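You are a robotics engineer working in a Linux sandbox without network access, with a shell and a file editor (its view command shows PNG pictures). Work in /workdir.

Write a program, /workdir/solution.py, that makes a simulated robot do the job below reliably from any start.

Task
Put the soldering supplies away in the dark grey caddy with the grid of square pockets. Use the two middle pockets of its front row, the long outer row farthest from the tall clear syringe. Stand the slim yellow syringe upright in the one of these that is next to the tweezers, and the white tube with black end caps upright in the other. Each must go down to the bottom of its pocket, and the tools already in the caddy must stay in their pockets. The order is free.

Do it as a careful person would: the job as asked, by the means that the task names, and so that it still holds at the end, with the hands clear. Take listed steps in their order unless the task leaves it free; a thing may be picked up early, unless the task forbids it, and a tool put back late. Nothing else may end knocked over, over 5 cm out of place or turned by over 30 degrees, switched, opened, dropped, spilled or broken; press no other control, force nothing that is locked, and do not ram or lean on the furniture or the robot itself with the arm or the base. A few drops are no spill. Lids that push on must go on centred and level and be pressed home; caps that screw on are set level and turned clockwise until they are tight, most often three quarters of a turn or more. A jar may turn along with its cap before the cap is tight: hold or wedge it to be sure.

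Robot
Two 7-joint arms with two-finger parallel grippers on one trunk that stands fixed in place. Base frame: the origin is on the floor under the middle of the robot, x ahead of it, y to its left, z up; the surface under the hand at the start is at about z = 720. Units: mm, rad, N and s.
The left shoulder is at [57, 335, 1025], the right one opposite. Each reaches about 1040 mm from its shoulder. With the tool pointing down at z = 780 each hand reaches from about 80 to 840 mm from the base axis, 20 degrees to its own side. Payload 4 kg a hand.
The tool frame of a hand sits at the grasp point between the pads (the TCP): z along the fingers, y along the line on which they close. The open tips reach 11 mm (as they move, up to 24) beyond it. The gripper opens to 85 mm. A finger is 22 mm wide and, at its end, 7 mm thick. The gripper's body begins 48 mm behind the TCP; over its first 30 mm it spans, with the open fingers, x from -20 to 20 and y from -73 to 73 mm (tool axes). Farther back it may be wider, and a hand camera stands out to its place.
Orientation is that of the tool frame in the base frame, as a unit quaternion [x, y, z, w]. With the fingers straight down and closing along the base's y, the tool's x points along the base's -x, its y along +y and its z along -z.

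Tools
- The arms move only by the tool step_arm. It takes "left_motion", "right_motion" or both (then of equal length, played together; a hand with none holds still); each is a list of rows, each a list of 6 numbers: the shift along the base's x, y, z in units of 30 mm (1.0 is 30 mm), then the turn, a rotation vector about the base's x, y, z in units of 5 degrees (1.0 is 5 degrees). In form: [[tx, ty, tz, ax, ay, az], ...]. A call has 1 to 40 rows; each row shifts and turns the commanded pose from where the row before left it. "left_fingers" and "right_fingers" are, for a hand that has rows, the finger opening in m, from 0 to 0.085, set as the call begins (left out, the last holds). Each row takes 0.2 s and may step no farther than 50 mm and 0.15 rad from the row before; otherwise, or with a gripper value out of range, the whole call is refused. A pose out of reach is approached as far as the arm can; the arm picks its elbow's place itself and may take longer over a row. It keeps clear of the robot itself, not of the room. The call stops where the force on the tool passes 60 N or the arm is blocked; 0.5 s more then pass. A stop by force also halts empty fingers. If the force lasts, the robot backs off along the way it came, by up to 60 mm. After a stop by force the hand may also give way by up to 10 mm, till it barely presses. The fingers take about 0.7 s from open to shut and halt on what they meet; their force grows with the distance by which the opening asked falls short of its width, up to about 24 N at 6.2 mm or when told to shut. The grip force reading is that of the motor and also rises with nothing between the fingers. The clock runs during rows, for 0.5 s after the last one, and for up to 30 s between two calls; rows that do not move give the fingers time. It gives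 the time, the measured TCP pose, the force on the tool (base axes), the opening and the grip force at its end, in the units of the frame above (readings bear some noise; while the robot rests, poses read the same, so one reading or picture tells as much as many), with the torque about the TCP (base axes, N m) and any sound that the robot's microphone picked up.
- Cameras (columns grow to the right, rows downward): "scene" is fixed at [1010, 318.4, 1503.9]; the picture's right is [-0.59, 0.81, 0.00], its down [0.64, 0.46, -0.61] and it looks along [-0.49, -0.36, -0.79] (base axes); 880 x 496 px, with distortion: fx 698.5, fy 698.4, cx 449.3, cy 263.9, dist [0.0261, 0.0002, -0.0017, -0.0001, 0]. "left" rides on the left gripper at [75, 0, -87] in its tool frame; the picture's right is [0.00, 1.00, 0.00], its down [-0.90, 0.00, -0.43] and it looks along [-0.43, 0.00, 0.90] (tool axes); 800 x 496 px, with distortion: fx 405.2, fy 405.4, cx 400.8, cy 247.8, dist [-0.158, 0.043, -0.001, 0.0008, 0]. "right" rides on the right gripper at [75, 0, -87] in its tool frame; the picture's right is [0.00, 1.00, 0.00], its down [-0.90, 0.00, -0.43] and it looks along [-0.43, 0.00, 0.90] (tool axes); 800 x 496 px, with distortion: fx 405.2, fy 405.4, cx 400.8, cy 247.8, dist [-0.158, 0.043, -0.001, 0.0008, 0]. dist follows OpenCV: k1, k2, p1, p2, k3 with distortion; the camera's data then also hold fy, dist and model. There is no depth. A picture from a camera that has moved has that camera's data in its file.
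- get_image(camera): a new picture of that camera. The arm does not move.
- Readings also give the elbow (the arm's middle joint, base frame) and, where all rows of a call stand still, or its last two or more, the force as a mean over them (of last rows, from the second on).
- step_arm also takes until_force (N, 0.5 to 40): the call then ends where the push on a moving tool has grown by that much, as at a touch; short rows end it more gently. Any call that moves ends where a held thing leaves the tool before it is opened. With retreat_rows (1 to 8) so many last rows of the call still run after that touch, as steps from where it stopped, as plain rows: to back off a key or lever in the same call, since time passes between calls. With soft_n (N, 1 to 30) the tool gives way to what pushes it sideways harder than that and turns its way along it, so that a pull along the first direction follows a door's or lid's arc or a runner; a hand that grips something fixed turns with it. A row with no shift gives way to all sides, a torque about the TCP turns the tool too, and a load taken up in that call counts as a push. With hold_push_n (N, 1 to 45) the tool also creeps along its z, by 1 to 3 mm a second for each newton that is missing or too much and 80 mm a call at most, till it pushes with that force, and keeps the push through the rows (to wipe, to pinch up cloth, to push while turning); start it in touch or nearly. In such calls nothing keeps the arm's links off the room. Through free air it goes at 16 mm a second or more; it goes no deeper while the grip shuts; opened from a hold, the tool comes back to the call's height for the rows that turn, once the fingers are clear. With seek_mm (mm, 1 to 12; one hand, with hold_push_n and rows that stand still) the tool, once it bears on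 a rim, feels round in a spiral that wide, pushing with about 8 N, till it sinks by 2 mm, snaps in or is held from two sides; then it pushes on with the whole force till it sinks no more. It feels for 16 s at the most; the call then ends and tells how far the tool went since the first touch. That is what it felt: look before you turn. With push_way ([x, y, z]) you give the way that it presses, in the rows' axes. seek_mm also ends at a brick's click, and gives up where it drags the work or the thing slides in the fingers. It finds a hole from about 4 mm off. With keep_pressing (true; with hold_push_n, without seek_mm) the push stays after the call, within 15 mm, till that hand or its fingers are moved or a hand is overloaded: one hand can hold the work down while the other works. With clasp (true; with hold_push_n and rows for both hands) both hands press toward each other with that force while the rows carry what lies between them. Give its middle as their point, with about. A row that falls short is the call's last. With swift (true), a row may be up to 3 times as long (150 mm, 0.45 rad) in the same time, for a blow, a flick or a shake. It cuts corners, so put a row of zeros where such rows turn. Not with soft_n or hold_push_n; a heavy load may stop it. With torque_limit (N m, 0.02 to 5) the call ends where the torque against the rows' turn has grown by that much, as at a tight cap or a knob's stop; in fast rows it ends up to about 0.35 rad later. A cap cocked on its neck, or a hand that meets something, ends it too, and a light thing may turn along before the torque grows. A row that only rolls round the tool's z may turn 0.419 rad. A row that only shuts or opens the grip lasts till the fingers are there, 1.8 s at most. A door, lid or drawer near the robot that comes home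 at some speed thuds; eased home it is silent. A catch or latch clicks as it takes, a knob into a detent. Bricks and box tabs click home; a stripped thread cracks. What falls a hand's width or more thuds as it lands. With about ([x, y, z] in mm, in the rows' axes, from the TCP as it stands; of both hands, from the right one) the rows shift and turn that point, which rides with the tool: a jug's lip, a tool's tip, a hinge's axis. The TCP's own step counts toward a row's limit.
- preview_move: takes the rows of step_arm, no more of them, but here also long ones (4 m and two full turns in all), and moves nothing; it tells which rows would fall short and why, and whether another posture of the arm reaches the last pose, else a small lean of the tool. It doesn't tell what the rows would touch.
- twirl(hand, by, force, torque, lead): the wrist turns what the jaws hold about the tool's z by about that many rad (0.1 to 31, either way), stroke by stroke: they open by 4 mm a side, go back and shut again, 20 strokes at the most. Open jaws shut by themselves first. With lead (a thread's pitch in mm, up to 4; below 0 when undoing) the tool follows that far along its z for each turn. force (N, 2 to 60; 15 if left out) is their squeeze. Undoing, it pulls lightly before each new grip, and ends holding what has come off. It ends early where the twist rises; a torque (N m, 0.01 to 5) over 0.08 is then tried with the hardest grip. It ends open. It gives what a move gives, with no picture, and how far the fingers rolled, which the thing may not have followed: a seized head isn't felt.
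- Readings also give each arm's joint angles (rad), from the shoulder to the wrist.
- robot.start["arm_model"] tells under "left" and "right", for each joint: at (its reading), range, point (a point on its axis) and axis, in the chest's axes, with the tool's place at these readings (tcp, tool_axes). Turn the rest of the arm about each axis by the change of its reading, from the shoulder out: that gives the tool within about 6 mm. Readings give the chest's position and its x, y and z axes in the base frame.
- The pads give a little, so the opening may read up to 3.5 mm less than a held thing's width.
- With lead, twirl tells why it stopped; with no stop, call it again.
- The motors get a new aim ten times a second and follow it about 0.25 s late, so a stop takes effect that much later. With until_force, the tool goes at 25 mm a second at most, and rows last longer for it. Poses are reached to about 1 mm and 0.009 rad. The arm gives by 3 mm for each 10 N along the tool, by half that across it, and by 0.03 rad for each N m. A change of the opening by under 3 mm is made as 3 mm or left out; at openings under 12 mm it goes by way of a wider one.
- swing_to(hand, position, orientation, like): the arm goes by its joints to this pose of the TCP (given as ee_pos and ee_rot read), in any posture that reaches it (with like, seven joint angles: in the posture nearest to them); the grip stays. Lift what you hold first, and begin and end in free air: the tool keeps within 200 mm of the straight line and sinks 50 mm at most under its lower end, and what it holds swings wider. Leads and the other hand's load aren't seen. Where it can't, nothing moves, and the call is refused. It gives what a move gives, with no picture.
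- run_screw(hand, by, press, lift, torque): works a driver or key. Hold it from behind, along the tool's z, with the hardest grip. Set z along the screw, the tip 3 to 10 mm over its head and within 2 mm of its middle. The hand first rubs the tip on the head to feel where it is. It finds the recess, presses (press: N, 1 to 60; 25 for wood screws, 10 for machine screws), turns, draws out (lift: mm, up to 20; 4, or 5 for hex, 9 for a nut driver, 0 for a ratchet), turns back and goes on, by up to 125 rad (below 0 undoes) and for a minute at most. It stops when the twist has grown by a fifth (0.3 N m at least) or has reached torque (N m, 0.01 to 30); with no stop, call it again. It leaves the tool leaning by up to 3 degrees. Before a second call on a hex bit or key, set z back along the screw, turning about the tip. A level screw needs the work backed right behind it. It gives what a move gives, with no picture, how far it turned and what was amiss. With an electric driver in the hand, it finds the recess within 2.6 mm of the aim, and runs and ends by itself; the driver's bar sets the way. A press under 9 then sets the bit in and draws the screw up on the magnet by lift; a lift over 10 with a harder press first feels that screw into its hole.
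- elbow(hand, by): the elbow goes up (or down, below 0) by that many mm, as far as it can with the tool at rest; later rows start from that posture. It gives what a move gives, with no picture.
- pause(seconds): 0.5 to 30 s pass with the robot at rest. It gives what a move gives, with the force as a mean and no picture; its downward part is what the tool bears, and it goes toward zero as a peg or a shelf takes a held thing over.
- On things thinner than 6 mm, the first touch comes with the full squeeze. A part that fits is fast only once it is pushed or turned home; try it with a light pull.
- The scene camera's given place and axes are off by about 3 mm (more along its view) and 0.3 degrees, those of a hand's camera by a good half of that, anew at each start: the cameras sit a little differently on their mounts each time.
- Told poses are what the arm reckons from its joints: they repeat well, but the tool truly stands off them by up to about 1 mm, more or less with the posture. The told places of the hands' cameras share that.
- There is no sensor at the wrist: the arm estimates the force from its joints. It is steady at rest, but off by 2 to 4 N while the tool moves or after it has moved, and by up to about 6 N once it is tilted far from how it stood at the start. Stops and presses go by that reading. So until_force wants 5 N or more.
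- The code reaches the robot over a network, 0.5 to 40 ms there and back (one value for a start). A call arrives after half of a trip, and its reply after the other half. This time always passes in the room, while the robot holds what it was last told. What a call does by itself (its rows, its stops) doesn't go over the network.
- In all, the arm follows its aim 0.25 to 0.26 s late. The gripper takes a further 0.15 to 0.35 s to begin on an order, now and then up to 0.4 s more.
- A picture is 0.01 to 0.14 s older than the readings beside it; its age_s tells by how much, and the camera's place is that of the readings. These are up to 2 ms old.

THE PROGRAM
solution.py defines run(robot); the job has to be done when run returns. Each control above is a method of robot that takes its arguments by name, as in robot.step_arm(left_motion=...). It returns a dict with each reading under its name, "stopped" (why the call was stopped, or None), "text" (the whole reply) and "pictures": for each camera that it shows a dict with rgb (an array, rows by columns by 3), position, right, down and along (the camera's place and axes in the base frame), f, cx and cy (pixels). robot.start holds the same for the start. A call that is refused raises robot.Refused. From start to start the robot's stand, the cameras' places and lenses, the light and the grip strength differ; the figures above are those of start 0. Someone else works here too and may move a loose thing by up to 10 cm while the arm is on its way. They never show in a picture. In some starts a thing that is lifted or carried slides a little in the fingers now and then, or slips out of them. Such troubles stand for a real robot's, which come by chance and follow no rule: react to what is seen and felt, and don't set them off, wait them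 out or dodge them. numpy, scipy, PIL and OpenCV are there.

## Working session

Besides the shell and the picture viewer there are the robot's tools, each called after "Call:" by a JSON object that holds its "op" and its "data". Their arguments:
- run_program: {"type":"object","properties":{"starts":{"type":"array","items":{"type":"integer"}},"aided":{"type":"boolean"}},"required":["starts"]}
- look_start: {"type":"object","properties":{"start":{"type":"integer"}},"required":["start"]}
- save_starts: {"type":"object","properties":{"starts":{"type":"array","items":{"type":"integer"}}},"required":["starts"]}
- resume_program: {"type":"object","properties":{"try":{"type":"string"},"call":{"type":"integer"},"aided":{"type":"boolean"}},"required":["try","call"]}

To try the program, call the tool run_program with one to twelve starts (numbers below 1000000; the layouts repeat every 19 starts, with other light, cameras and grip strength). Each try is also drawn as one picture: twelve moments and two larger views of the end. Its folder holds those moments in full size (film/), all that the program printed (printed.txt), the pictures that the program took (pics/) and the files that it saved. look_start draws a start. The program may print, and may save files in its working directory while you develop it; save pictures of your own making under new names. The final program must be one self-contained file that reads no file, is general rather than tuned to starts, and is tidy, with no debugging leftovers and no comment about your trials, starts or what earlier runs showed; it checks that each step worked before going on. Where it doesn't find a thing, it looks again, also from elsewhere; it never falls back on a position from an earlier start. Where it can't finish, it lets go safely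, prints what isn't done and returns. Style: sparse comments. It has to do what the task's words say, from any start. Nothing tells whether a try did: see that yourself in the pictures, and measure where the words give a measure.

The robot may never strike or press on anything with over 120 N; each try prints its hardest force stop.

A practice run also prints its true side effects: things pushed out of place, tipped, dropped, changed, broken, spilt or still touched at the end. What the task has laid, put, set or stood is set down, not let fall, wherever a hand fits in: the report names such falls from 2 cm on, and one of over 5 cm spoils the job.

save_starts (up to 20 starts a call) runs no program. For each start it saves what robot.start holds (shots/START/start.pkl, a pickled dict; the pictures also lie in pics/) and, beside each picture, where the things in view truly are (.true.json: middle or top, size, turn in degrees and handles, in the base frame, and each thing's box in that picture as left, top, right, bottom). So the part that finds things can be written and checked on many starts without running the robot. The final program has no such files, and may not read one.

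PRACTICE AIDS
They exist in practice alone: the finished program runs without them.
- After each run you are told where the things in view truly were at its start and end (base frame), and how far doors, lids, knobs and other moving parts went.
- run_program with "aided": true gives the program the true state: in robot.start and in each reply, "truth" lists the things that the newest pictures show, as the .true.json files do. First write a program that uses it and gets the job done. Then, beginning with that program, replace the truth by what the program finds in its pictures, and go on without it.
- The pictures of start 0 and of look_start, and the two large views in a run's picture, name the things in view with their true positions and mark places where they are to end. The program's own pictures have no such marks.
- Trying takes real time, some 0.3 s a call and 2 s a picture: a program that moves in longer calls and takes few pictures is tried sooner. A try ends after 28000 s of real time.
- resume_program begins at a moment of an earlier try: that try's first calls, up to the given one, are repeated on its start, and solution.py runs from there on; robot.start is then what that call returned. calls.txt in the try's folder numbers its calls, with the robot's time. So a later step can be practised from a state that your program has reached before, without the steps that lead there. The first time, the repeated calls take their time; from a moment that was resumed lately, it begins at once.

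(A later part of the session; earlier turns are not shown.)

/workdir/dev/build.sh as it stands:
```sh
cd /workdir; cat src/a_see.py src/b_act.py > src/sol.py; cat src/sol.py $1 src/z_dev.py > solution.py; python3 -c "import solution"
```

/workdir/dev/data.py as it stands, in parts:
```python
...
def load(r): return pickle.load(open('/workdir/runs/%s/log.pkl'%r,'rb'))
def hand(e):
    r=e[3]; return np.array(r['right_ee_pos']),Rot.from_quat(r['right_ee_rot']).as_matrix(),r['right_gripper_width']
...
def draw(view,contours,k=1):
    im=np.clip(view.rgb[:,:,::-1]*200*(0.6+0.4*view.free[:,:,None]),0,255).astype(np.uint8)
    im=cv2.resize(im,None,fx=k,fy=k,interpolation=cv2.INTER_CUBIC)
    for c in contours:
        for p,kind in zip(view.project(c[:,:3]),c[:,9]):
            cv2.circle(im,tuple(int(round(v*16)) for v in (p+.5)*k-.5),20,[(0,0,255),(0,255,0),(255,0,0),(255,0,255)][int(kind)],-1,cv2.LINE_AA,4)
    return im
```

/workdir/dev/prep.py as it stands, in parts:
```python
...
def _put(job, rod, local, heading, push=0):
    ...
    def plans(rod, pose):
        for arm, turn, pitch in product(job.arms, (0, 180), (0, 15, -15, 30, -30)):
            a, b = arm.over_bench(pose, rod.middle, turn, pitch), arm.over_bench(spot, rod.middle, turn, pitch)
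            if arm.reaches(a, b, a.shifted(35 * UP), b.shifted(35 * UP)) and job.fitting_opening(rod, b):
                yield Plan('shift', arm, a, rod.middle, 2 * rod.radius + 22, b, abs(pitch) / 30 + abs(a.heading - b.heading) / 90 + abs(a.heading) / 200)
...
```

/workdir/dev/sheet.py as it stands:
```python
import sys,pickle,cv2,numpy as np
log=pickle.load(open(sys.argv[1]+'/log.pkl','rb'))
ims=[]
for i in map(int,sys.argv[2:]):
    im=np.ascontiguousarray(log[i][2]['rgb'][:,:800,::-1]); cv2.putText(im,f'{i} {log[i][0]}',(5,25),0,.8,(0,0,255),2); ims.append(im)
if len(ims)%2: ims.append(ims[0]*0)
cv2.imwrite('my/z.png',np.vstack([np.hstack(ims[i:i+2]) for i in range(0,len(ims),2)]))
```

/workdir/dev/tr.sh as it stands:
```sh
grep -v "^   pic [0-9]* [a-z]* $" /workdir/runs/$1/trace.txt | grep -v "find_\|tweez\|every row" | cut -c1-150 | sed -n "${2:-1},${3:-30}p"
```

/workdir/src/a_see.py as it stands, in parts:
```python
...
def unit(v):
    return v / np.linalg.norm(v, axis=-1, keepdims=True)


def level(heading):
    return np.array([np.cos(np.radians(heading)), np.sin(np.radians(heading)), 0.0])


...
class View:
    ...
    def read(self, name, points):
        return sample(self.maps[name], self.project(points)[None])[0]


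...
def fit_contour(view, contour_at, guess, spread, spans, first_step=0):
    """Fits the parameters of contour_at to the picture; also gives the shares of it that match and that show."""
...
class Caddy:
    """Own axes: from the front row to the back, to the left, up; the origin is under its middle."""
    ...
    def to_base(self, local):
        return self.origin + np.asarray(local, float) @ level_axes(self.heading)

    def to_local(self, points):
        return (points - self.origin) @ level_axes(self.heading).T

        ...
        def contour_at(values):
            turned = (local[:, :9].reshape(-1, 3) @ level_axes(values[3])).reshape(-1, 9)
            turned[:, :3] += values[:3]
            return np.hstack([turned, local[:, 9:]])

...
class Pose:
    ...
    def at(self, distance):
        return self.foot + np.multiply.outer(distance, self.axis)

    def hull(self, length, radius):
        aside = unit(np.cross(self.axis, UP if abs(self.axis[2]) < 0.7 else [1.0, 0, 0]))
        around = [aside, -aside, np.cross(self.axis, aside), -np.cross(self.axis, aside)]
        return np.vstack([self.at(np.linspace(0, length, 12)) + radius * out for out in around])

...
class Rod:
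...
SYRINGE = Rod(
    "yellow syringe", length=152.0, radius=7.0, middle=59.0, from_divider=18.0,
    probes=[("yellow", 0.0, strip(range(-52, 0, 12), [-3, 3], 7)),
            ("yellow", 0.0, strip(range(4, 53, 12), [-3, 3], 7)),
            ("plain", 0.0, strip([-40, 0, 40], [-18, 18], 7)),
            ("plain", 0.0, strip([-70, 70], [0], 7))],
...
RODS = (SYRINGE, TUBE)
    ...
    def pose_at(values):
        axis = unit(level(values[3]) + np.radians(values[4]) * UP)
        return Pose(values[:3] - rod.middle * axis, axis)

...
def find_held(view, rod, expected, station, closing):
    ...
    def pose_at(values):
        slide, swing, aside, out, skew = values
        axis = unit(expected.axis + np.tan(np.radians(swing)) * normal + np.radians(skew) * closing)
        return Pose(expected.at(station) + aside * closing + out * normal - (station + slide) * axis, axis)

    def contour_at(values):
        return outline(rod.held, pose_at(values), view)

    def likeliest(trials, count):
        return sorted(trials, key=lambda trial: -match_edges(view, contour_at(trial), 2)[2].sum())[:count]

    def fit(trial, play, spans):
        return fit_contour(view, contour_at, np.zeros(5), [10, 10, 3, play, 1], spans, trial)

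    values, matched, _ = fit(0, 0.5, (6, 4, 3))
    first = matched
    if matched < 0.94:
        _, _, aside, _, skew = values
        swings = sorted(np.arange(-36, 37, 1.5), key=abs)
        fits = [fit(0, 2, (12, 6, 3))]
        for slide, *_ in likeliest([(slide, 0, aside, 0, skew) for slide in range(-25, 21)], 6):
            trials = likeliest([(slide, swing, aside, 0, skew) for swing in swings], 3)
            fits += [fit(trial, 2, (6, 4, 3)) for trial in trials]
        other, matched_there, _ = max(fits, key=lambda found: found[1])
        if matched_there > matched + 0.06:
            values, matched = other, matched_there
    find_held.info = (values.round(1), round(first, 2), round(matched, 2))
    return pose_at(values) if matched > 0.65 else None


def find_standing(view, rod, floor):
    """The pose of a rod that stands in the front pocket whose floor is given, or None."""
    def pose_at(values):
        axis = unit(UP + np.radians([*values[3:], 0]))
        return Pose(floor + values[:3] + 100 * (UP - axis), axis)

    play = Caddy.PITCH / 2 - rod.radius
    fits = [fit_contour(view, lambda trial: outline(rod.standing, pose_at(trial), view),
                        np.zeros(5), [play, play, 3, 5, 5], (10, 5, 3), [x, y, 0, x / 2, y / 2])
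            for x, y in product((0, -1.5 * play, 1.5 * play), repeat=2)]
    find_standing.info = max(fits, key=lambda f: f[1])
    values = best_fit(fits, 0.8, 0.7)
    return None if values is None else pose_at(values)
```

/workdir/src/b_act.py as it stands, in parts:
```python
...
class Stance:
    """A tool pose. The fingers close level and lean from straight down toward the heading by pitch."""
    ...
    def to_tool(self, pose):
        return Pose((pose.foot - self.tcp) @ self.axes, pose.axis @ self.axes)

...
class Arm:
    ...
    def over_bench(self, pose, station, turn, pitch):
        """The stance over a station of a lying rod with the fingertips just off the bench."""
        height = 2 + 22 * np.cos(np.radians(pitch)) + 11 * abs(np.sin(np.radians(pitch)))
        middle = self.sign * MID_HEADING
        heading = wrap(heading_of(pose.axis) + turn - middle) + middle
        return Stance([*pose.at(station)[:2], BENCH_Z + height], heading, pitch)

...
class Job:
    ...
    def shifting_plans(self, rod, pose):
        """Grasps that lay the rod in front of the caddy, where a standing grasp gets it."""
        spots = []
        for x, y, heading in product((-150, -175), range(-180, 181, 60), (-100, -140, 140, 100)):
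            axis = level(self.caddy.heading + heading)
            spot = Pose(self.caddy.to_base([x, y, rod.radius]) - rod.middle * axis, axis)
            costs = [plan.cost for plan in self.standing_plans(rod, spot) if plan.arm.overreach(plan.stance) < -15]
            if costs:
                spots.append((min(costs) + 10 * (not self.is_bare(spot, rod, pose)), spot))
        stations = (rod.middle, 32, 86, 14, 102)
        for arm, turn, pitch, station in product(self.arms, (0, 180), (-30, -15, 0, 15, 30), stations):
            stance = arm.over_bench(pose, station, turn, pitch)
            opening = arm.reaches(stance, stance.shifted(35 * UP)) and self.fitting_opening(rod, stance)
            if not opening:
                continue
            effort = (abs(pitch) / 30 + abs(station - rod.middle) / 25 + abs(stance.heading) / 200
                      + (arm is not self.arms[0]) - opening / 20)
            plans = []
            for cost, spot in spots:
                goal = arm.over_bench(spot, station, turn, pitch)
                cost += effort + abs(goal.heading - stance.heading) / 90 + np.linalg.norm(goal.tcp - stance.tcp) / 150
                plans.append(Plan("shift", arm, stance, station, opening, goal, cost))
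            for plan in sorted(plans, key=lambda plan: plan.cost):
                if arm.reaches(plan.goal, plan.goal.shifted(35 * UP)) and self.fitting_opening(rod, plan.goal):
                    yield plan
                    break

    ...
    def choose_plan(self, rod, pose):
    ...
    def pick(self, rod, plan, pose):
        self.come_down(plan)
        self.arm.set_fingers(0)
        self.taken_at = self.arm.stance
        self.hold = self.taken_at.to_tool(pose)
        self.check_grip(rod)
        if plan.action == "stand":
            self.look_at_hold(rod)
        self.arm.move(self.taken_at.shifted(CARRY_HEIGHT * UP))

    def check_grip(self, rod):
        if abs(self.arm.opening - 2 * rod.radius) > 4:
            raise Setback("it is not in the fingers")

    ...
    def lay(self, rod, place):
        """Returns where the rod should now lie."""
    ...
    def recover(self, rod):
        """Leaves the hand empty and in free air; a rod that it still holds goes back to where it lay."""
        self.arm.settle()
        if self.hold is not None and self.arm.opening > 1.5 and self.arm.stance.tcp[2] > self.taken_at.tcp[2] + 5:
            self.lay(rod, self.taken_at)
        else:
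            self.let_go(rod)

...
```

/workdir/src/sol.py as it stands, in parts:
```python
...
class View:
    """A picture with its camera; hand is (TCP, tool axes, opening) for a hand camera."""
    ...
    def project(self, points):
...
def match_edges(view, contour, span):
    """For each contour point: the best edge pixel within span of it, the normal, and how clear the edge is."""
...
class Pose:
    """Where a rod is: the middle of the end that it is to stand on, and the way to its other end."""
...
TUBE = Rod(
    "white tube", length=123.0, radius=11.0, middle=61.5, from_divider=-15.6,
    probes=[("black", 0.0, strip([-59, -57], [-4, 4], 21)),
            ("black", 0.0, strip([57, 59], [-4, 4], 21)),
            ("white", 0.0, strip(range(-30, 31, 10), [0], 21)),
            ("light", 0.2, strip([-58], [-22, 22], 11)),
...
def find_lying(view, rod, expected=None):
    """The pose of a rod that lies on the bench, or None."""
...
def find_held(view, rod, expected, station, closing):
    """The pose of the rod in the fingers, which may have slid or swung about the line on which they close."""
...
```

```bash
cd /workdir && sh dev/tr.sh 015_start3 27 200 | grep "PLAN\|\[[0-9-]*, [0-9-]*, [0-9]*, [0-9-]*, [0-9]*\]\|:" | cut -c1-190; grep -B2 "be made out" runs/015_start3/trace.txt
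```

```text
121.8 l n2 [767.2, -92.4, 747.9] h115 p-30 w13.6 f[0, 1, -2]  S[763, -85, 727, 26, 90] 
123.0 l n2 [766.6, -92.9, 776.0] h115 p-30 w0.0 f[0, 0, -2] stopped in row 2 (left hand): the held thing left the tool; the commanded pose is now the 
yellow syringe: stopped in row 2 (left hand): the held thing left the tool; the commanded pose is now the measured one
   PLAN shift left [780. -87. 747.] 123 -30 86 36.0 -> [ 668. -109.  747.] 80 4.3
157.7 l n2 [779.2, -82.5, 748.0] h123 p-30 w13.6 f[1, 0, -3]  S[774, -75, 727, -145, 90] 
158.6 l n2 [778.6, -82.9, 776.6] h123 p-30 w13.6 f[0, 0, -2]  S[774, -76, 755, -145, 90] 
160.8 l n8 [668.2, -109.1, 773.1] h80 p-30 w13.6 f[2, 0, -2]  S[669, -100, 752, 169, 90] 
163.7 l n15 [668.9, -109.0, 747.9] h80 p-30 w13.6 f[0, 1, -1] TOUCH S[670, -100, 727, 170, 90] 
165.2 l n2 [668.0, -109.1, 748.1] h80 p-30 w26.4 f[0, 0, -2]  S[669, -100, 727, 171, 90] 
   PLAN stand right [ 664. -129.  745.] -100 -45 106.0 36.0 -> [770. 115. 814.] 0 1.1
183.7 r n2 [666.2, -131.7, 746.1] h-100 p-45 w13.6 f[-1, 1, -3]  S[670, -100, 727, 173, 90] 
184.7 r n2 [666.6, -131.2, 774.7] h-100 p-45 w13.6 f[-2, 2, -4]  S[671, -100, 755, 173, 90] 
189.7 r n22 [674.9, 114.5, 915.6] h-1 p45 w13.3 f[-1, 2, -2]  S[695, 114, 883, -9, 2] 
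191.4 r n4 [756.0, 117.8, 915.9] h-0 p43 w13.3 f[-1, 3, -2]  S[775, 118, 882, -9, 0] 
199.2 r n34 [756.4, 119.3, 833.3] h0 p43 w13.3 f[-1, 2, -1] TOUCH S[775, 119, 800, -8, 1] 
200.5 r n2 [755.9, 118.8, 833.2] h0 p43 w21.1 f[-1, 2, -2]  S[773, 118, 800, -8, 0] 
   PLAN shift right [ 771. -150.  746.] -35 15 61.5 44.0 -> [670. -80. 746.] -100 1.1
217.0 r n2 [771.1, -148.7, 746.6] h-35 p15 w21.7 f[0, 0, 0]  T[771, -149, 733, 54, 92] 
218.1 r n2 [771.1, -148.8, 774.8] h-35 p15 w21.7 f[1, 0, 0]  T[771, -149, 760, 54, 93] 
221.1 r n12 [669.9, -79.3, 773.4] h-100 p15 w21.7 f[0, -1, 0]  T[669, -80, 758, -11, 93] 
223.9 r n16 [670.4, -79.7, 749.1] h-100 p15 w21.7 f[0, 0, 2] TOUCH T[670, -80, 734, -11, 93] 
225.3 r n2 [669.6, -79.6, 748.8] h-100 p15 w34.4 f[0, -1, 1]  T[670, -80, 731, -9, 90] 
   PLAN stand right [ 661. -123.  746.] -100 -35 106.0 44.0 -> [766.  84. 813.] 0 1.6
237.0 r n2 [665.7, -125.6, 746.4] h-99 p-35 w21.7 f[-2, 1, -2]  T[672, -81, 731, -8, 90] 
238.1 r n2 [665.5, -125.3, 774.7] h-99 p-35 w21.7 f[-1, 0, -2]  T[672, -80, 759, -8, 90] 
243.0 r n22 [673.9, 84.3, 912.7] h-0 p55 w21.7 f[-2, 3, -3]  T[695, 85, 867, 75, 173] 
   pic 27 right  T[694, 85, 867, 75, 173]
white tube: it can't be made out in the fingers
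   pause  T[695, 85, 867, 75, 173]
250.2 r n22 [665.7, -125.7, 774.6] h-99 p-35 w21.7 f[-2, 1, -3]  T[672, -80, 750, -12, 103] 
251.8 r n16 [665.5, -125.3, 767.7] h-99 p-35 w21.7 f[-2, 1, -2] TOUCH T[672, -80, 744, -12, 102] 
253.1 r n2 [665.7, -125.4, 767.8] h-99 p-35 w34.4 f[-1, 1, -2]  T[676, -82, 731, -8, 90] 
   PLAN stand right [ 670. -125.  745.] -98 -45 106.0 44.0 -> [766.  84. 813.] 0 1.1
274.8 r n2 [672.2, -126.6, 745.6] h-99 p-45 w22.3 f[-2, 2, -2]  T[678, -82, 731, -8, 90] 
275.8 r n2 [671.8, -126.5, 773.3] h-99 p-45 w22.3 f[-2, 1, -4]  T[678, -82, 759, -8, 90] 
280.8 r n22 [675.9, 86.0, 913.9] h0 p45 w21.7 f[-1, 3, -2]  T[693, 86, 868, 75, 178] 
283.1 r n4 [759.2, 83.7, 915.1] h-1 p42 w21.7 f[-2, 2, -1]  T[774, 84, 868, 74, 179] 
290.9 r n34 [760.1, 85.6, 833.9] h-0 p42 w21.7 f[-2, 2, -1] TOUCH T[776, 86, 786, 75, 179] 
292.2 r n2 [759.8, 84.7, 833.6] h-0 p42 w29.4 f[-1, 2, -2]  S[773, 119, 800, -8, 1] T[775, 83, 786, 74, 180] 
293.5 r n4 [679.7, 86.3, 859.7] h-0 p43 w29.4 f[-2, 1, -2]  S[773, 118, 800, -9, 0] 
   pic 27 right  T[694, 85, 867, 75, 173]
      find_held (None, '(([  3.7, -10.1,  -0.6,   1.3,  -0.3]), (0.36), (0.65))')
white tube: it can't be made out in the fingers
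```

```bash
cd /workdir && python3 dev/sheet.py runs/015_start3 26 27; cat dev/t_held.py | head -50; cat dev/data.py
```

```text
from data import *
from sol import *
np.set_printoptions(precision=1,suppress=True,linewidth=220)
def seq(r,cls,name,idx):
    log=load(r); i0=idx[0]; cad=None
    p0,R0,_=hand(log[i0]); f=find_lying(View(log[i0-1][2],hand(log[i0-1])),cls); foot=(f.foot-p0)@R0; ax=f.axis@R0
    out=[]
    for i in idx:
        v=View(log[i][2],hand(log[i])); p,R,_=hand(log[i])
        f=find_held(v,cls,Pose(p+R@foot,R@ax),95,R[:,1]); t=truth(log,i,name); foot=(f.foot-p)@R; ax=f.axis@R
        if i==i0: continue
        v.hide(f.hull(cls.length,cls.radius+2))
        cad=find_caddy(v,cad); tc=np.array(truth(log,i,'tweezer caddy')['centre'])-[0,0,50]
        out.append('%4.1f t%4.1f/%d m%.2f/%.2f'%((f.at(cls.length/2)-cad.origin-(t['centre']-tc))[0],np.degrees(f.axis[0]),min(t['tilt'],180-t['tilt']),find_held.info[1],find_held.info[2]))
    return ' | '.join(out)
for r in RUNS: print(r[9:].ljust(2),seq(r,SYRINGE,'flux syringe',(3,4,5)),' || ',seq(r,TUBE,'solder wire tube',(16,17,18)))
print(seq('011_start2',TUBE,'solder wire tube',range(15,27)))
import pickle,glob,sys,numpy as np,cv2
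sys.path.insert(0,'/workdir/src')
from scipy.spatial.transform import Rotation as Rot
RUNS=['009_start3']+['010_start%d'%i for i in (0,1,4,5,6,7,8,9,10,12)]
def load(r): return pickle.load(open('/workdir/runs/%s/log.pkl'%r,'rb'))
def hand(e):
    r=e[3]; return np.array(r['right_ee_pos']),Rot.from_quat(r['right_ee_rot']).as_matrix(),r['right_gripper_width']
def truth(log,i,name):
    for j in list(range(i,-1,-1))+list(range(i,len(log))):
        for t in log[j][4]:
            if t['name']==name: return t
def draw(view,contours,k=1):
    im=np.clip(view.rgb[:,:,::-1]*200*(0.6+0.4*view.free[:,:,None]),0,255).astype(np.uint8)
    im=cv2.resize(im,None,fx=k,fy=k,interpolation=cv2.INTER_CUBIC)
    for c in contours:
        for p,kind in zip(view.project(c[:,:3]),c[:,9]):
            cv2.circle(im,tuple(int(round(v*16)) for v in (p+.5)*k-.5),20,[(0,0,255),(0,255,0),(255,0,0),(255,0,255)][int(kind)],-1,cv2.LINE_AA,4)
    return im
```

View /workdir/my/z.png

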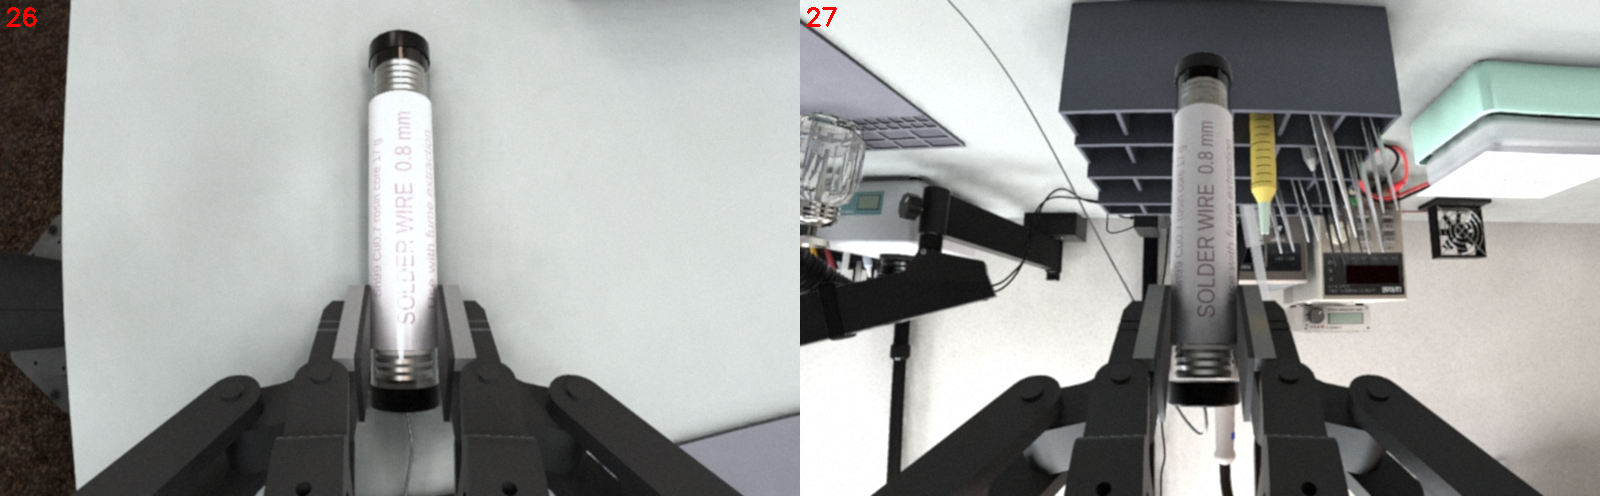

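```bash
cd /workdir && cat > dev/t_h2.py <<'EOF'
from data import *
import sol
from sol import *
np.set_printoptions(precision=1,suppress=True,linewidth=220)
log=load('015_start3'); cls=TUBE
p0,R0,_=hand(log[26]); f=find_lying(View(log[25][2],hand(log[25])),cls)
f=find_held(View(log[26][2],hand(log[26])),cls,f,97,R0[:,1]); print(find_held.info)
foot=(f.foot-p0)@R0; ax=f.axis@R0
v=View(log[27][2],hand(log[27])); p,R,_=hand(log[27])
rec=[]; fc=sol.fit_contour
def spy(view,ca,*a):
    r=fc(view,ca,*a); rec.append((r,ca)); return r
sol.fit_contour=spy
find_held(v,cls,Pose(p+R@foot,R@ax),-foot@ax-9,R[:,1])
for r,ca in rec: print(r[0],round(r[1],2))
res=[]
for sl in range(0,8):
    for sw in range(-12,0,2):
        res.append(fc(v,ca,np.zeros(5),[10,10,3,2,1],(3,3,3),np.array([sl,sw,0,0,0.])))
res.sort(key=lambda r:-r[1]); print([(r[0],round(r[1],2)) for r in res[:3]])
best=max(rec,key=lambda r:r[0][1])[0][0]
c=ca(res[0][0]); t,n,cl=match_edges(v,c,3); print(np.c_[c[:,9],((v.project(c[:,:3])-t)*n).sum(1),cl].T)
cv2.imwrite('my/z.png',np.hstack([draw(v,[ca(x)],3)[100:1300,1000:1400] for x in (best,res[0][0])]))
EOF
python3 dev/t_h2.py
```

```text
(array([ 0.6, -0.3,  2.3, -0.1,  0.9]), np.float64(0.99), np.float64(0.99))
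[ 0.3 -1.1 -1.   0.  -0.2] 0.36
[ 1.4 -0.8 -0.9  2.  -0.3] 0.59
[ 1.8  1.5 -1.   1.2 -0.4] 0.59
[ 1.4 -0.7 -1.   2.1 -0.4] 0.59
[ 1.4 -0.7 -1.   2.1 -0.4] 0.59
[-4.8 -3.2 -1.3  0.1 -0.8] 0.53
[-5.3  0.5 -1.  -0.1 -0. ] 0.49
[ -5.5 -14.3  -1.3  -0.7  -0.3] 0.45
[-7.6 -0.3 -1.3 -0.4 -0.5] 0.48
[ -7.5 -12.9  -1.   -1.1  -0.2] 0.47
[-7.9  3.  -2.4 -2.6 -1.3] 0.5
[  3.7 -10.1  -0.6   1.3  -0.3] 0.63
[ 5.3 -0.6 -0.8  0.4  0.1] 0.42
[  3.7 -10.3  -0.6   1.1  -0.1] 0.61
[-3.7 -4.6 -1.2 -0.4 -0.7] 0.52
[-4.4 -0.4 -1.   0.6 -0.2] 0.54
[-3.7 -4.7 -1.2 -0.5 -0.7] 0.53
[  3.7 -10.1  -0.6   1.3  -0.3] 0.65
[  3.7 -10.1  -0.6   1.4  -0.4] 0.59
[ 4.6 -5.8 -1.   0.2 -0.6] 0.41
[(array([ 1. , -8.3, -0.8,  0.5, -0.4]), np.float64(0.91)), (array([ 1. , -8.3, -0.8,  0.6, -0.4]), np.float64(0.89)), (array([ 1. , -8.3, -0.8,  0.6, -0.4]), np.float64(0.89))]
[[ 3.   3.   3.   3.   3.   3.   3.   3.   3.   3.   3.   3.   3.   3.   3.   3.   0.   0.   0.   0.   0.   0.   0.   0.   0.   0.   0.   0.   0.   0.   0.   0.   0.   0.   0.   0.   3.   3.   3.   3.   3.   3.   3.
   0.   0.   0.   0.   0.   0.   0.   0.   0.   0.   0.   0.   0.   0.   0.   0.   0.   0. ]
 [ 0.9  0.7  0.7  0.3  0.3 -0.   0.2 -0.2  0.4  0.3  0.7  0.7  0.9  1.1  1.1  1.9  0.6  0.3  0.3  0.1 -0.1  0.  -0.1 -0.  -0.1  0.   0.  -0.  -0.2 -0.3 -0.1 -0.  -0.1 -0.2 -0.2  0.2  2.4  3.5  0.2  3.2  0.2  2.7  2.6
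  -0.1 -0.3 -0.4 -0.4 -0.5 -0.2 -0.  -0.1 -0.7 -0.6 -0.  -0.  -0.3  0.8  7.5 -3.   0.5 -0.2]
 [ 1.   1.   1.   1.   1.   1.   1.   1.   1.   1.   1.   1.   1.   1.   1.   1.   1.   1.   1.   1.   1.   1.   1.   1.   1.   1.   1.   1.   1.   1.   1.   1.   1.   1.   1.   1.   1.   1.   1.   1.   0.6  1.   0.2
   1.   1.   1.   1.   1.   1.   1.   1.   1.   1.   1.   1.   1.   1.   0.   0.   1.   1. ]]
```

View /workdir/my/z.png

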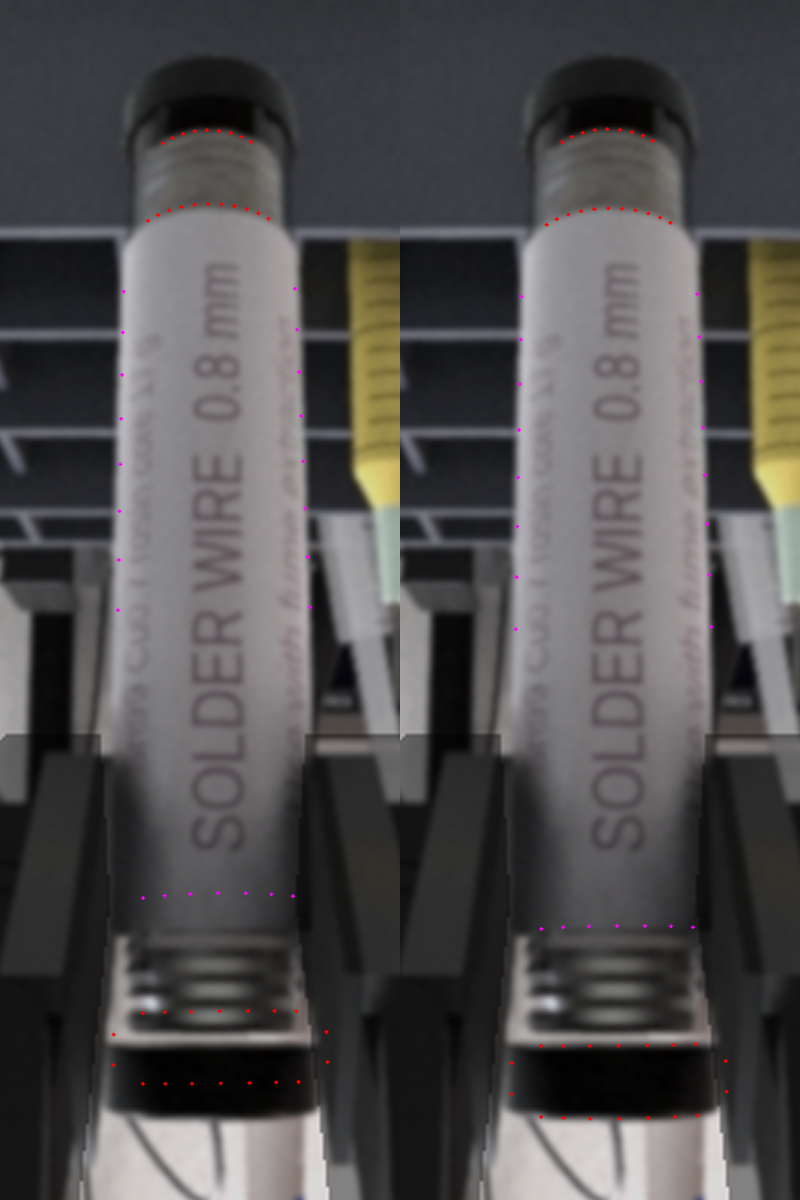

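```bash
cd /workdir && cp src/sol.py src/sol_old.py && python3 - <<'EOF'
a=open('src/a_see.py').read()
i=a.index('    def likeliest(trials'); j=a.index('def find_standing')
a=a[:i]+'''    def fit(trial, play, spans):
        return fit_contour(view, contour_at, np.zeros(5), [10, 10, 3, play, 1], spans, trial)

    def scores(values, slides):
        contours = np.repeat(contour_at(values)[None], len(slides), axis=0)
        contours[:, :, :3] -= slides[:, None, None] * pose_at(values).axis
        return match_edges(view, np.vstack(contours), 2)[2].reshape(len(slides), -1).sum(1)

    values, matched, _ = fit(0, 0.5, (6, 4, 3))
    first = matched
    if matched < 0.94:
        _, _, aside, _, skew = values
        slides, swings = np.arange(-25, 20, 0.7), np.arange(-36, 37, 1.5)
        grid = np.array([scores((0, swing, aside, 0, skew), slides) for swing in swings])
        grid -= np.abs(swings)[:, None] / 20 + np.abs(slides) / 20
        fits = []
        for _ in range(10):
            i, j = np.unravel_index(grid.argmax(), grid.shape)
            fits.append(fit(np.array([slides[j], swings[i], aside, 0, skew]), 1, (4, 3, 3)))
            grid[max(i - 1, 0):i + 2, max(j - 1, 0):j + 2] = 0
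        other, matched_there, _ = max(fits, key=lambda found: found[1])
        if matched_there > matched + 0.06:
            values, matched = other, matched_there
    find_held.info = (values.round(1), round(first, 2), round(matched, 2))
    return pose_at(values) if matched > 0.65 else None


'''+a[j:]
open('src/a_see.py','w').write(a)
EOF
sh dev/build.sh; nproc; cat > dev/t_h3.py <<'EOF'
from data import *
import re,time,importlib
from multiprocessing import Pool
cv2.setNumThreads(1)
M=importlib.import_module(sys.argv[1])
def cases(r):
    L=open('/workdir/runs/%s/trace.txt'%r).read().splitlines(); log=load(r); out=[]
    rng=np.random.default_rng(1)
    for a,b in zip(L,L[1:]):
        if 'find_held (([' in b and 'right' in a:
            i=int(a.split()[1]); (foot,h,t),_=eval(b.split('find_held')[1])
            if t>45: continue
            ax=M.level(h)*np.sin(np.radians(t))+M.UP*np.cos(np.radians(t)); P=M.Pose(np.array(foot),ax)
            p,R,w=hand(log[i]); rod=M.SYRINGE if w<17 else M.TUBE; v=M.View(log[i][2],(p,R,w))
            for k in range(6):
                sl,sw=rng.uniform(-8,8),rng.uniform(-20,20)
                st=(p-P.foot)@ax-9; piv=st+rng.uniform(-6,6)
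                ax2=Rot.from_rotvec(R[:,1]*np.radians(sw)).apply(ax); E=M.Pose(P.at(piv)-(piv+sl)*ax2,ax2)
                t0=time.process_time(); f=M.find_held(v,rod,E,(p-E.foot)@ax2-9,R[:,1])
                out.append((r,i,rod.name[0],99 if f is None else np.linalg.norm(f.foot-P.foot),M.find_held.info[2],time.process_time()-t0,sl,sw))
    return out
if __name__=='__main__':
    res=sum(Pool(4).map(cases,['012_start%d'%i for i in range(13,25)]),[])
    for k in 'yw':
        e=np.array([x[3:6] for x in res if x[2]==k]); print(k,len(e),'err pct',np.percentile(e[:,0],[50,90,97,100]).round(1),'match',np.percentile(e[:,1],[0,5,50]).round(2),'t',e[:,2].mean().round(2))
    print([(x[0][9:],x[1],x[2],*np.round([x[3],x[4],x[6],x[7]],2).tolist()) for x in res if x[3]>4][:12])
EOF
OMP_NUM_THREADS=1 python3 dev/t_h3.py sol_old; OMP_NUM_THREADS=1 python3 dev/t_h3.py sol
```

```text
2
y 132 err pct [0.1 0.2 0.3 0.3] match [0.9  0.92 0.98] t 0.48
w 132 err pct [ 0.2 15.1 99.  99. ] match [0.54 0.59 0.94] t 0.62
[('13', 14, 'w', 99.0, 0.58, -7.0, 5.65), ('13', 14, 'w', 4.95, 0.72, 4.59, -12.34), ('13', 15, 'w', 15.06, 0.76, -3.62, -19.72), ('13', 15, 'w', 5.19, 0.78, 7.42, -13.98), ('14', 14, 'w', 99.0, 0.64, -7.0, 5.65), ('14', 15, 'w', 10.11, 0.85, 5.78, 15.06), ('14', 15, 'w', 4.89, 0.75, 7.42, -13.98), ('15', 17, 'w', 4.89, 0.74, 4.59, -12.34), ('15', 18, 'w', 4.85, 0.77, 7.42, -13.98), ('16', 14, 'w', 6.79, 0.77, -7.0, 5.65), ('16', 14, 'w', 99.0, 0.56, 4.59, -12.34), ('16', 15, 'w', 6.96, 0.75, -4.94, -16.74)]
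y 132 err pct [0.1 0.2 0.2 0.3] match [0.9  0.91 0.98] t 0.47
w 132 err pct [0.1 0.2 0.2 0.3] match [0.91 0.92 0.95] t 0.69
[]
```

```bash
cd /workdir && python3 - <<'EOF'
s=open('src/b_act.py').read()
s=s.replace('''            self.lay(rod, self.taken_at)
''','''            place = self.taken_at
            axis = place.to_base(self.hold).axis
            swing = np.degrees(np.arctan(axis[2] / (axis @ level(place.heading))))
            self.lay(rod, Stance(place.tcp, place.heading, max(place.pitch - swing, -58)))
''')
open('src/b_act.py','w').write(s)
EOF
sed -i 's/if matched > 0.65 else None/if matched > 0.7 else None/' src/a_see.py; sh dev/build.sh
cat > dev/t_plan.py <<'EOF'
from data import *
from sol import *
import time
from multiprocessing import Pool
class Fake:
    start=pickle.load(open('/workdir/shots/0/start.pkl','rb'))
    def preview_move(s,**k): assert len(list(k.values())[0])<=40; return {'text':''}
def one(a):
    c,rod=a; rod=RODS[rod]
    job=Job(Fake()); job.caddy=Caddy(np.array([*c,720.]),0); job.tweezers=1; job.use=lambda arm:None; job.is_bare=lambda *a:True
    m,h=((-160,74),-90) if rod is SYRINGE else ((-49,-248),-38)
    out=[];T=0
    for dx in range(100,-101,-20):
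        row=''
        for dy in range(100,-101,-20):
            cell=''
            for dh in (-10,10):
                ax=level(h+dh); P=Pose(job.caddy.to_base([m[0]+dx,m[1]+dy,rod.radius])-rod.length/2*ax,ax)
                l=job.caddy.to_local(P.hull(min(rod.length,140),rod.radius-2))
                if np.hypot(dx,dy)>105 or ((np.abs(l[:,0])<63.5)&(np.abs(l[:,1])<94)).any(): cell+=' '; continue
                t=time.process_time()
                try: p=job.choose_plan(rod,P); ch={'stand':'g','shift':'s','push':'p'}[p.action]; cell+=ch.upper() if p.arm.side=='left' else ch
                except Setback: cell+='#'
                T=max(T,time.process_time()-t)
            row+=cell+' '
        out.append(row)
    return out+[('%s %s %.1fs'%(c,rod.name,T)).ljust(33)]
if __name__=='__main__':
    for rod in (0,1):
        for rows in zip(*Pool(2).map(one,[(c,rod) for c in ((820,100),(820,50),(770,50))])): print('|'.join(rows))
EOF
OMP_NUM_THREADS=1 python3 dev/t_plan.py
```

```text
                                 |                                 |                                 
      SS SS SS #S #P #P  P       |      SS SS SS #S #P #P  P       |      SS SS SS #S #P #P  P       
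   SS SS SS SS PS PP PP PP PP    |   SS SS SS SS PS PP PP PP PP    |   SS SS SS SS PS PP PP pp pp    
   gS SS SS SS SS PS PS PS PS    |   gS SS SS SS SS PS PS PS PS    |   gS SS SS SS SS PS PS PS pS    
gS gS gS gS gS gS gS gS gs gs gs |gS gS gS gS gS gs gs gs gs gs gs |gS gs gs gs gs gs gs gs gs gs gs 
gG gG gG gg gg gg gg gg gg gg gg |gg gg gg gg gg gg gg gg gg gg gg |gg gg gg gg gg gg gg gg gg gg gg 
gG gg gg gg gg gg gg gg gg gg gg |gg gg gg gg gg gg gg gg gg gg gg |gg gg gg gg gg gg gg gg gg gg gg 
   gg gg gg gg gg gg gg gg gg    |   gg gg gg gg gg gg gg gg gg    |   gg gg gg gg gg gg gg gg gg    
   gg gg gg gg gg gg gg gg gg    |   gg gg gg gg gg gg gg gg gg    |   gg gg gg gg gg gg gg gg gg    
      gg gg gg gg gg gg gg       |      gg gg gg gg gg gg gg       |      gg gg gg gg gg gg gg       
            gg gg gg             |            gg gg gg             |            gg gg gg             
(820, 100) yellow syringe 0.2s   |(820, 50) yellow syringe 0.2s    |(770, 50) yellow syringe 0.3s    
            #s #s #s             |            #s #s #s             |            ss ss ss             
      ## #s #s #s #s ss ss       |      #s #s #s ss ss ss ss       |      ss ss ss ss ss ss ss       
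   ## #s Ss Ss Ss ss ss ss ss    |   ## #s ss ss ss ss ss ss ss    |   ss ss ss ss ss ss ss ss ss    
   #s Ss Ss Ss Ss ss ss ss ss    |   #s ss ss ss ss ss ss ss ss    |   ss ss ss ss ss ss ss ss ss    
p# Ss Ss ss ss ss ss ss ss ss ss |p# ss ss ss ss ss ss ss ss ss ss |sp ss ss ss ss ss ss ss ss ss ss 
p# Ss ss ss ss ss ss ss ss ss ss |p# ss ss ss ss ss ss ss ss ss ss |sp ss ss ss ss ss ss ss ss ss ss 
ps ss ss ss ss ss ss ss ss ss ss |ss ss ss ss ss ss ss ss ss ss ss |ss ss ss ss ss ss ss ss ss ss ss 
   ss ss ss ss ss ss ss ss ss    |   ss ss ss ss ss ss ss ss ss    |   ss ss ss ss ss ss ss ss ss    
   ss ss ss ss ss ss ss ss ss    |   ss ss ss ss ss ss ss ss ss    |   ss ss ss ss ss ss ss ss ss    
      ss ss ss ss ss ss ss       |      ss ss ss ss ss ss ss       |      ss ss ss ss ss ss ss       
            ss ss ss             |            ss ss ss             |            gs gs gs             
(820, 100) white tube 0.2s       |(820, 50) white tube 0.2s        |(770, 50) white tube 0.3s        
```

```bash
cd /workdir && python3 - <<'EOF'
s=open('src/b_act.py').read()
s=s.replace('''        stations = (rod.middle, 32, 86, 14, 102)
        for arm, turn, pitch, station in product(self.arms, (0, 180), (-30, -15, 0, 15, 30), stations):
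            stance = arm.over_bench(pose, station, turn, pitch)
''','''        stations = (rod.middle, 32, 86, 14, 102)
        for arm, turn, skew, pitch, station in product(self.arms, (0, 180), (0, -15, 15), range(-45, 46, 15), stations):
            stance = arm.over_bench(pose, station, turn + skew, pitch)
''')
s=s.replace('''                      + (arm is not self.arms[0]) - opening / 20)''','''                      + abs(skew) / 6 + (arm is not self.arms[0]) - opening / 20)''')
s=s.replace('''        self.hold = self.taken_at.to_tool(pose)
        self.check_grip(rod)
''','''        lay = self.taken_at.to_tool(pose)
        self.hold = Pose(lay.foot * [1, 0, 1], unit(lay.axis * [1, 0, 1]))
        self.check_grip(rod)
''')
open('src/b_act.py','w').write(s)
EOF
sh dev/build.sh; OMP_NUM_THREADS=1 python3 dev/t_plan.py | sed -n '2,5p;12,19p;24p'
```

```text
      SS SS SS #S #P #P  P       |      SS SS SS #S #P #P  P       |      SS SS SS #S #P #P  P       
   SS SS SS SS SS PS PS PP PP    |   SS SS SS SS SS PS PS PP PP    |   SS SS SS SS SS PS PS pp pp    
   gS SS SS SS SS sS sS sS sS    |   gS SS SS SS SS sS sS sS sS    |   gS SS SS SS SS sS sS sS sS    
gS gS gS gS gS gS gS gS gs gs gs |gS gS gS gS gS gs gs gs gs gs gs |gS gs gs gs gs gs gs gs gs gs gs 
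(820, 100) yellow syringe 0.6s   |(820, 50) yellow syringe 0.6s    |(770, 50) yellow syringe 0.8s    
            SS Ss Ss             |            Ss ss ss             |            ss ss ss             
      SS SS SS Ss Ss Ss ss       |      ss ss ss ss ss ss ss       |      ss ss ss ss ss ss ss       
   Ss SS Ss Ss Ss Ss ss ss ss    |   ss ss ss ss ss ss ss ss ss    |   ss ss ss ss ss ss ss ss ss    
   ss Ss Ss Ss Ss ss ss ss ss    |   ss ss ss ss ss ss ss ss ss    |   ss ss ss ss ss ss ss ss ss    
s# Ss Ss ss ss ss ss ss ss ss ss |s# ss ss ss ss ss ss ss ss ss ss |ss ss ss ss ss ss ss ss ss ss ss 
ss Ss ss ss ss ss ss ss ss ss ss |ss ss ss ss ss ss ss ss ss ss ss |ss ss ss ss ss ss ss ss ss ss ss 
ss ss ss ss ss ss ss ss ss ss ss |ss ss ss ss ss ss ss ss ss ss ss |ss ss ss ss ss ss ss ss ss ss ss 
(820, 100) white tube 0.7s       |(820, 50) white tube 0.7s        |(770, 50) white tube 0.8s        
```

```bash
cd /workdir && sed -i 's/(0, 15, -15, 30, -30))/(0, 15, -15, 30, -30, 45, -45))/' dev/prep.py && cat > dev/cases.py <<'EOF'
CASES = {1: [('S', (-140, 30), -98, 45)], 6: [('T', (-140, -60), 90, 50)], 4: [('S', (-170, 40), 90)], 5: [('S', (-190, 0), 0)],
 7: [('S', (-170, 60), 180), ('T', (-170, -120), 30)], 9: [('T', (0, -180), -48)], 8: [('T', (-150, -100), 150), ('S', (-225, 150), -45)], 10: [('S', (-100, 170), -100)]}
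EOF
cat dev/prep.py dev/cases.py > dev/x.py; sh dev/build.sh dev/x.py
cat > dev/summ.py <<'EOF'
import sys,glob,re
for d in sorted(glob.glob('/workdir/runs/%s_start*'%sys.argv[1]),key=lambda d:int(d.split('start')[1])):
    T=open(d+'/trace.txt').read(); last={}
    for n,v in re.findall(r' ([STCG])(\[[^\]]*\])',T): last[n]=eval(v)
    L=T.split('---- prepared')[-1].splitlines()
    held=[re.findall(r'\(([01]\.\d+)\)',l) for l in L if 'find_held' in l]
    o=''
    if 'C' in last: o=' '.join('%s(%d,%d,%d t%d)'%(n,last[n][0]-last['C'][0]+46,last[n][1]-last['C'][1],last[n][2],last[n][4]) for n in 'ST')
    print(d.split('start')[1],o,' '.join(l.split()[1][:2]+l.split()[2][0].upper() for l in L if 'PLAN' in l),'held',' '.join(a[1:] if a==b else a[1:]+'>'+b[1:] for a,b in held),[l[:70] for l in L if l[:1].isalpha()], 'badprev',sum('would fall' in l for l in L))
EOF
```

```text
(no output)
```

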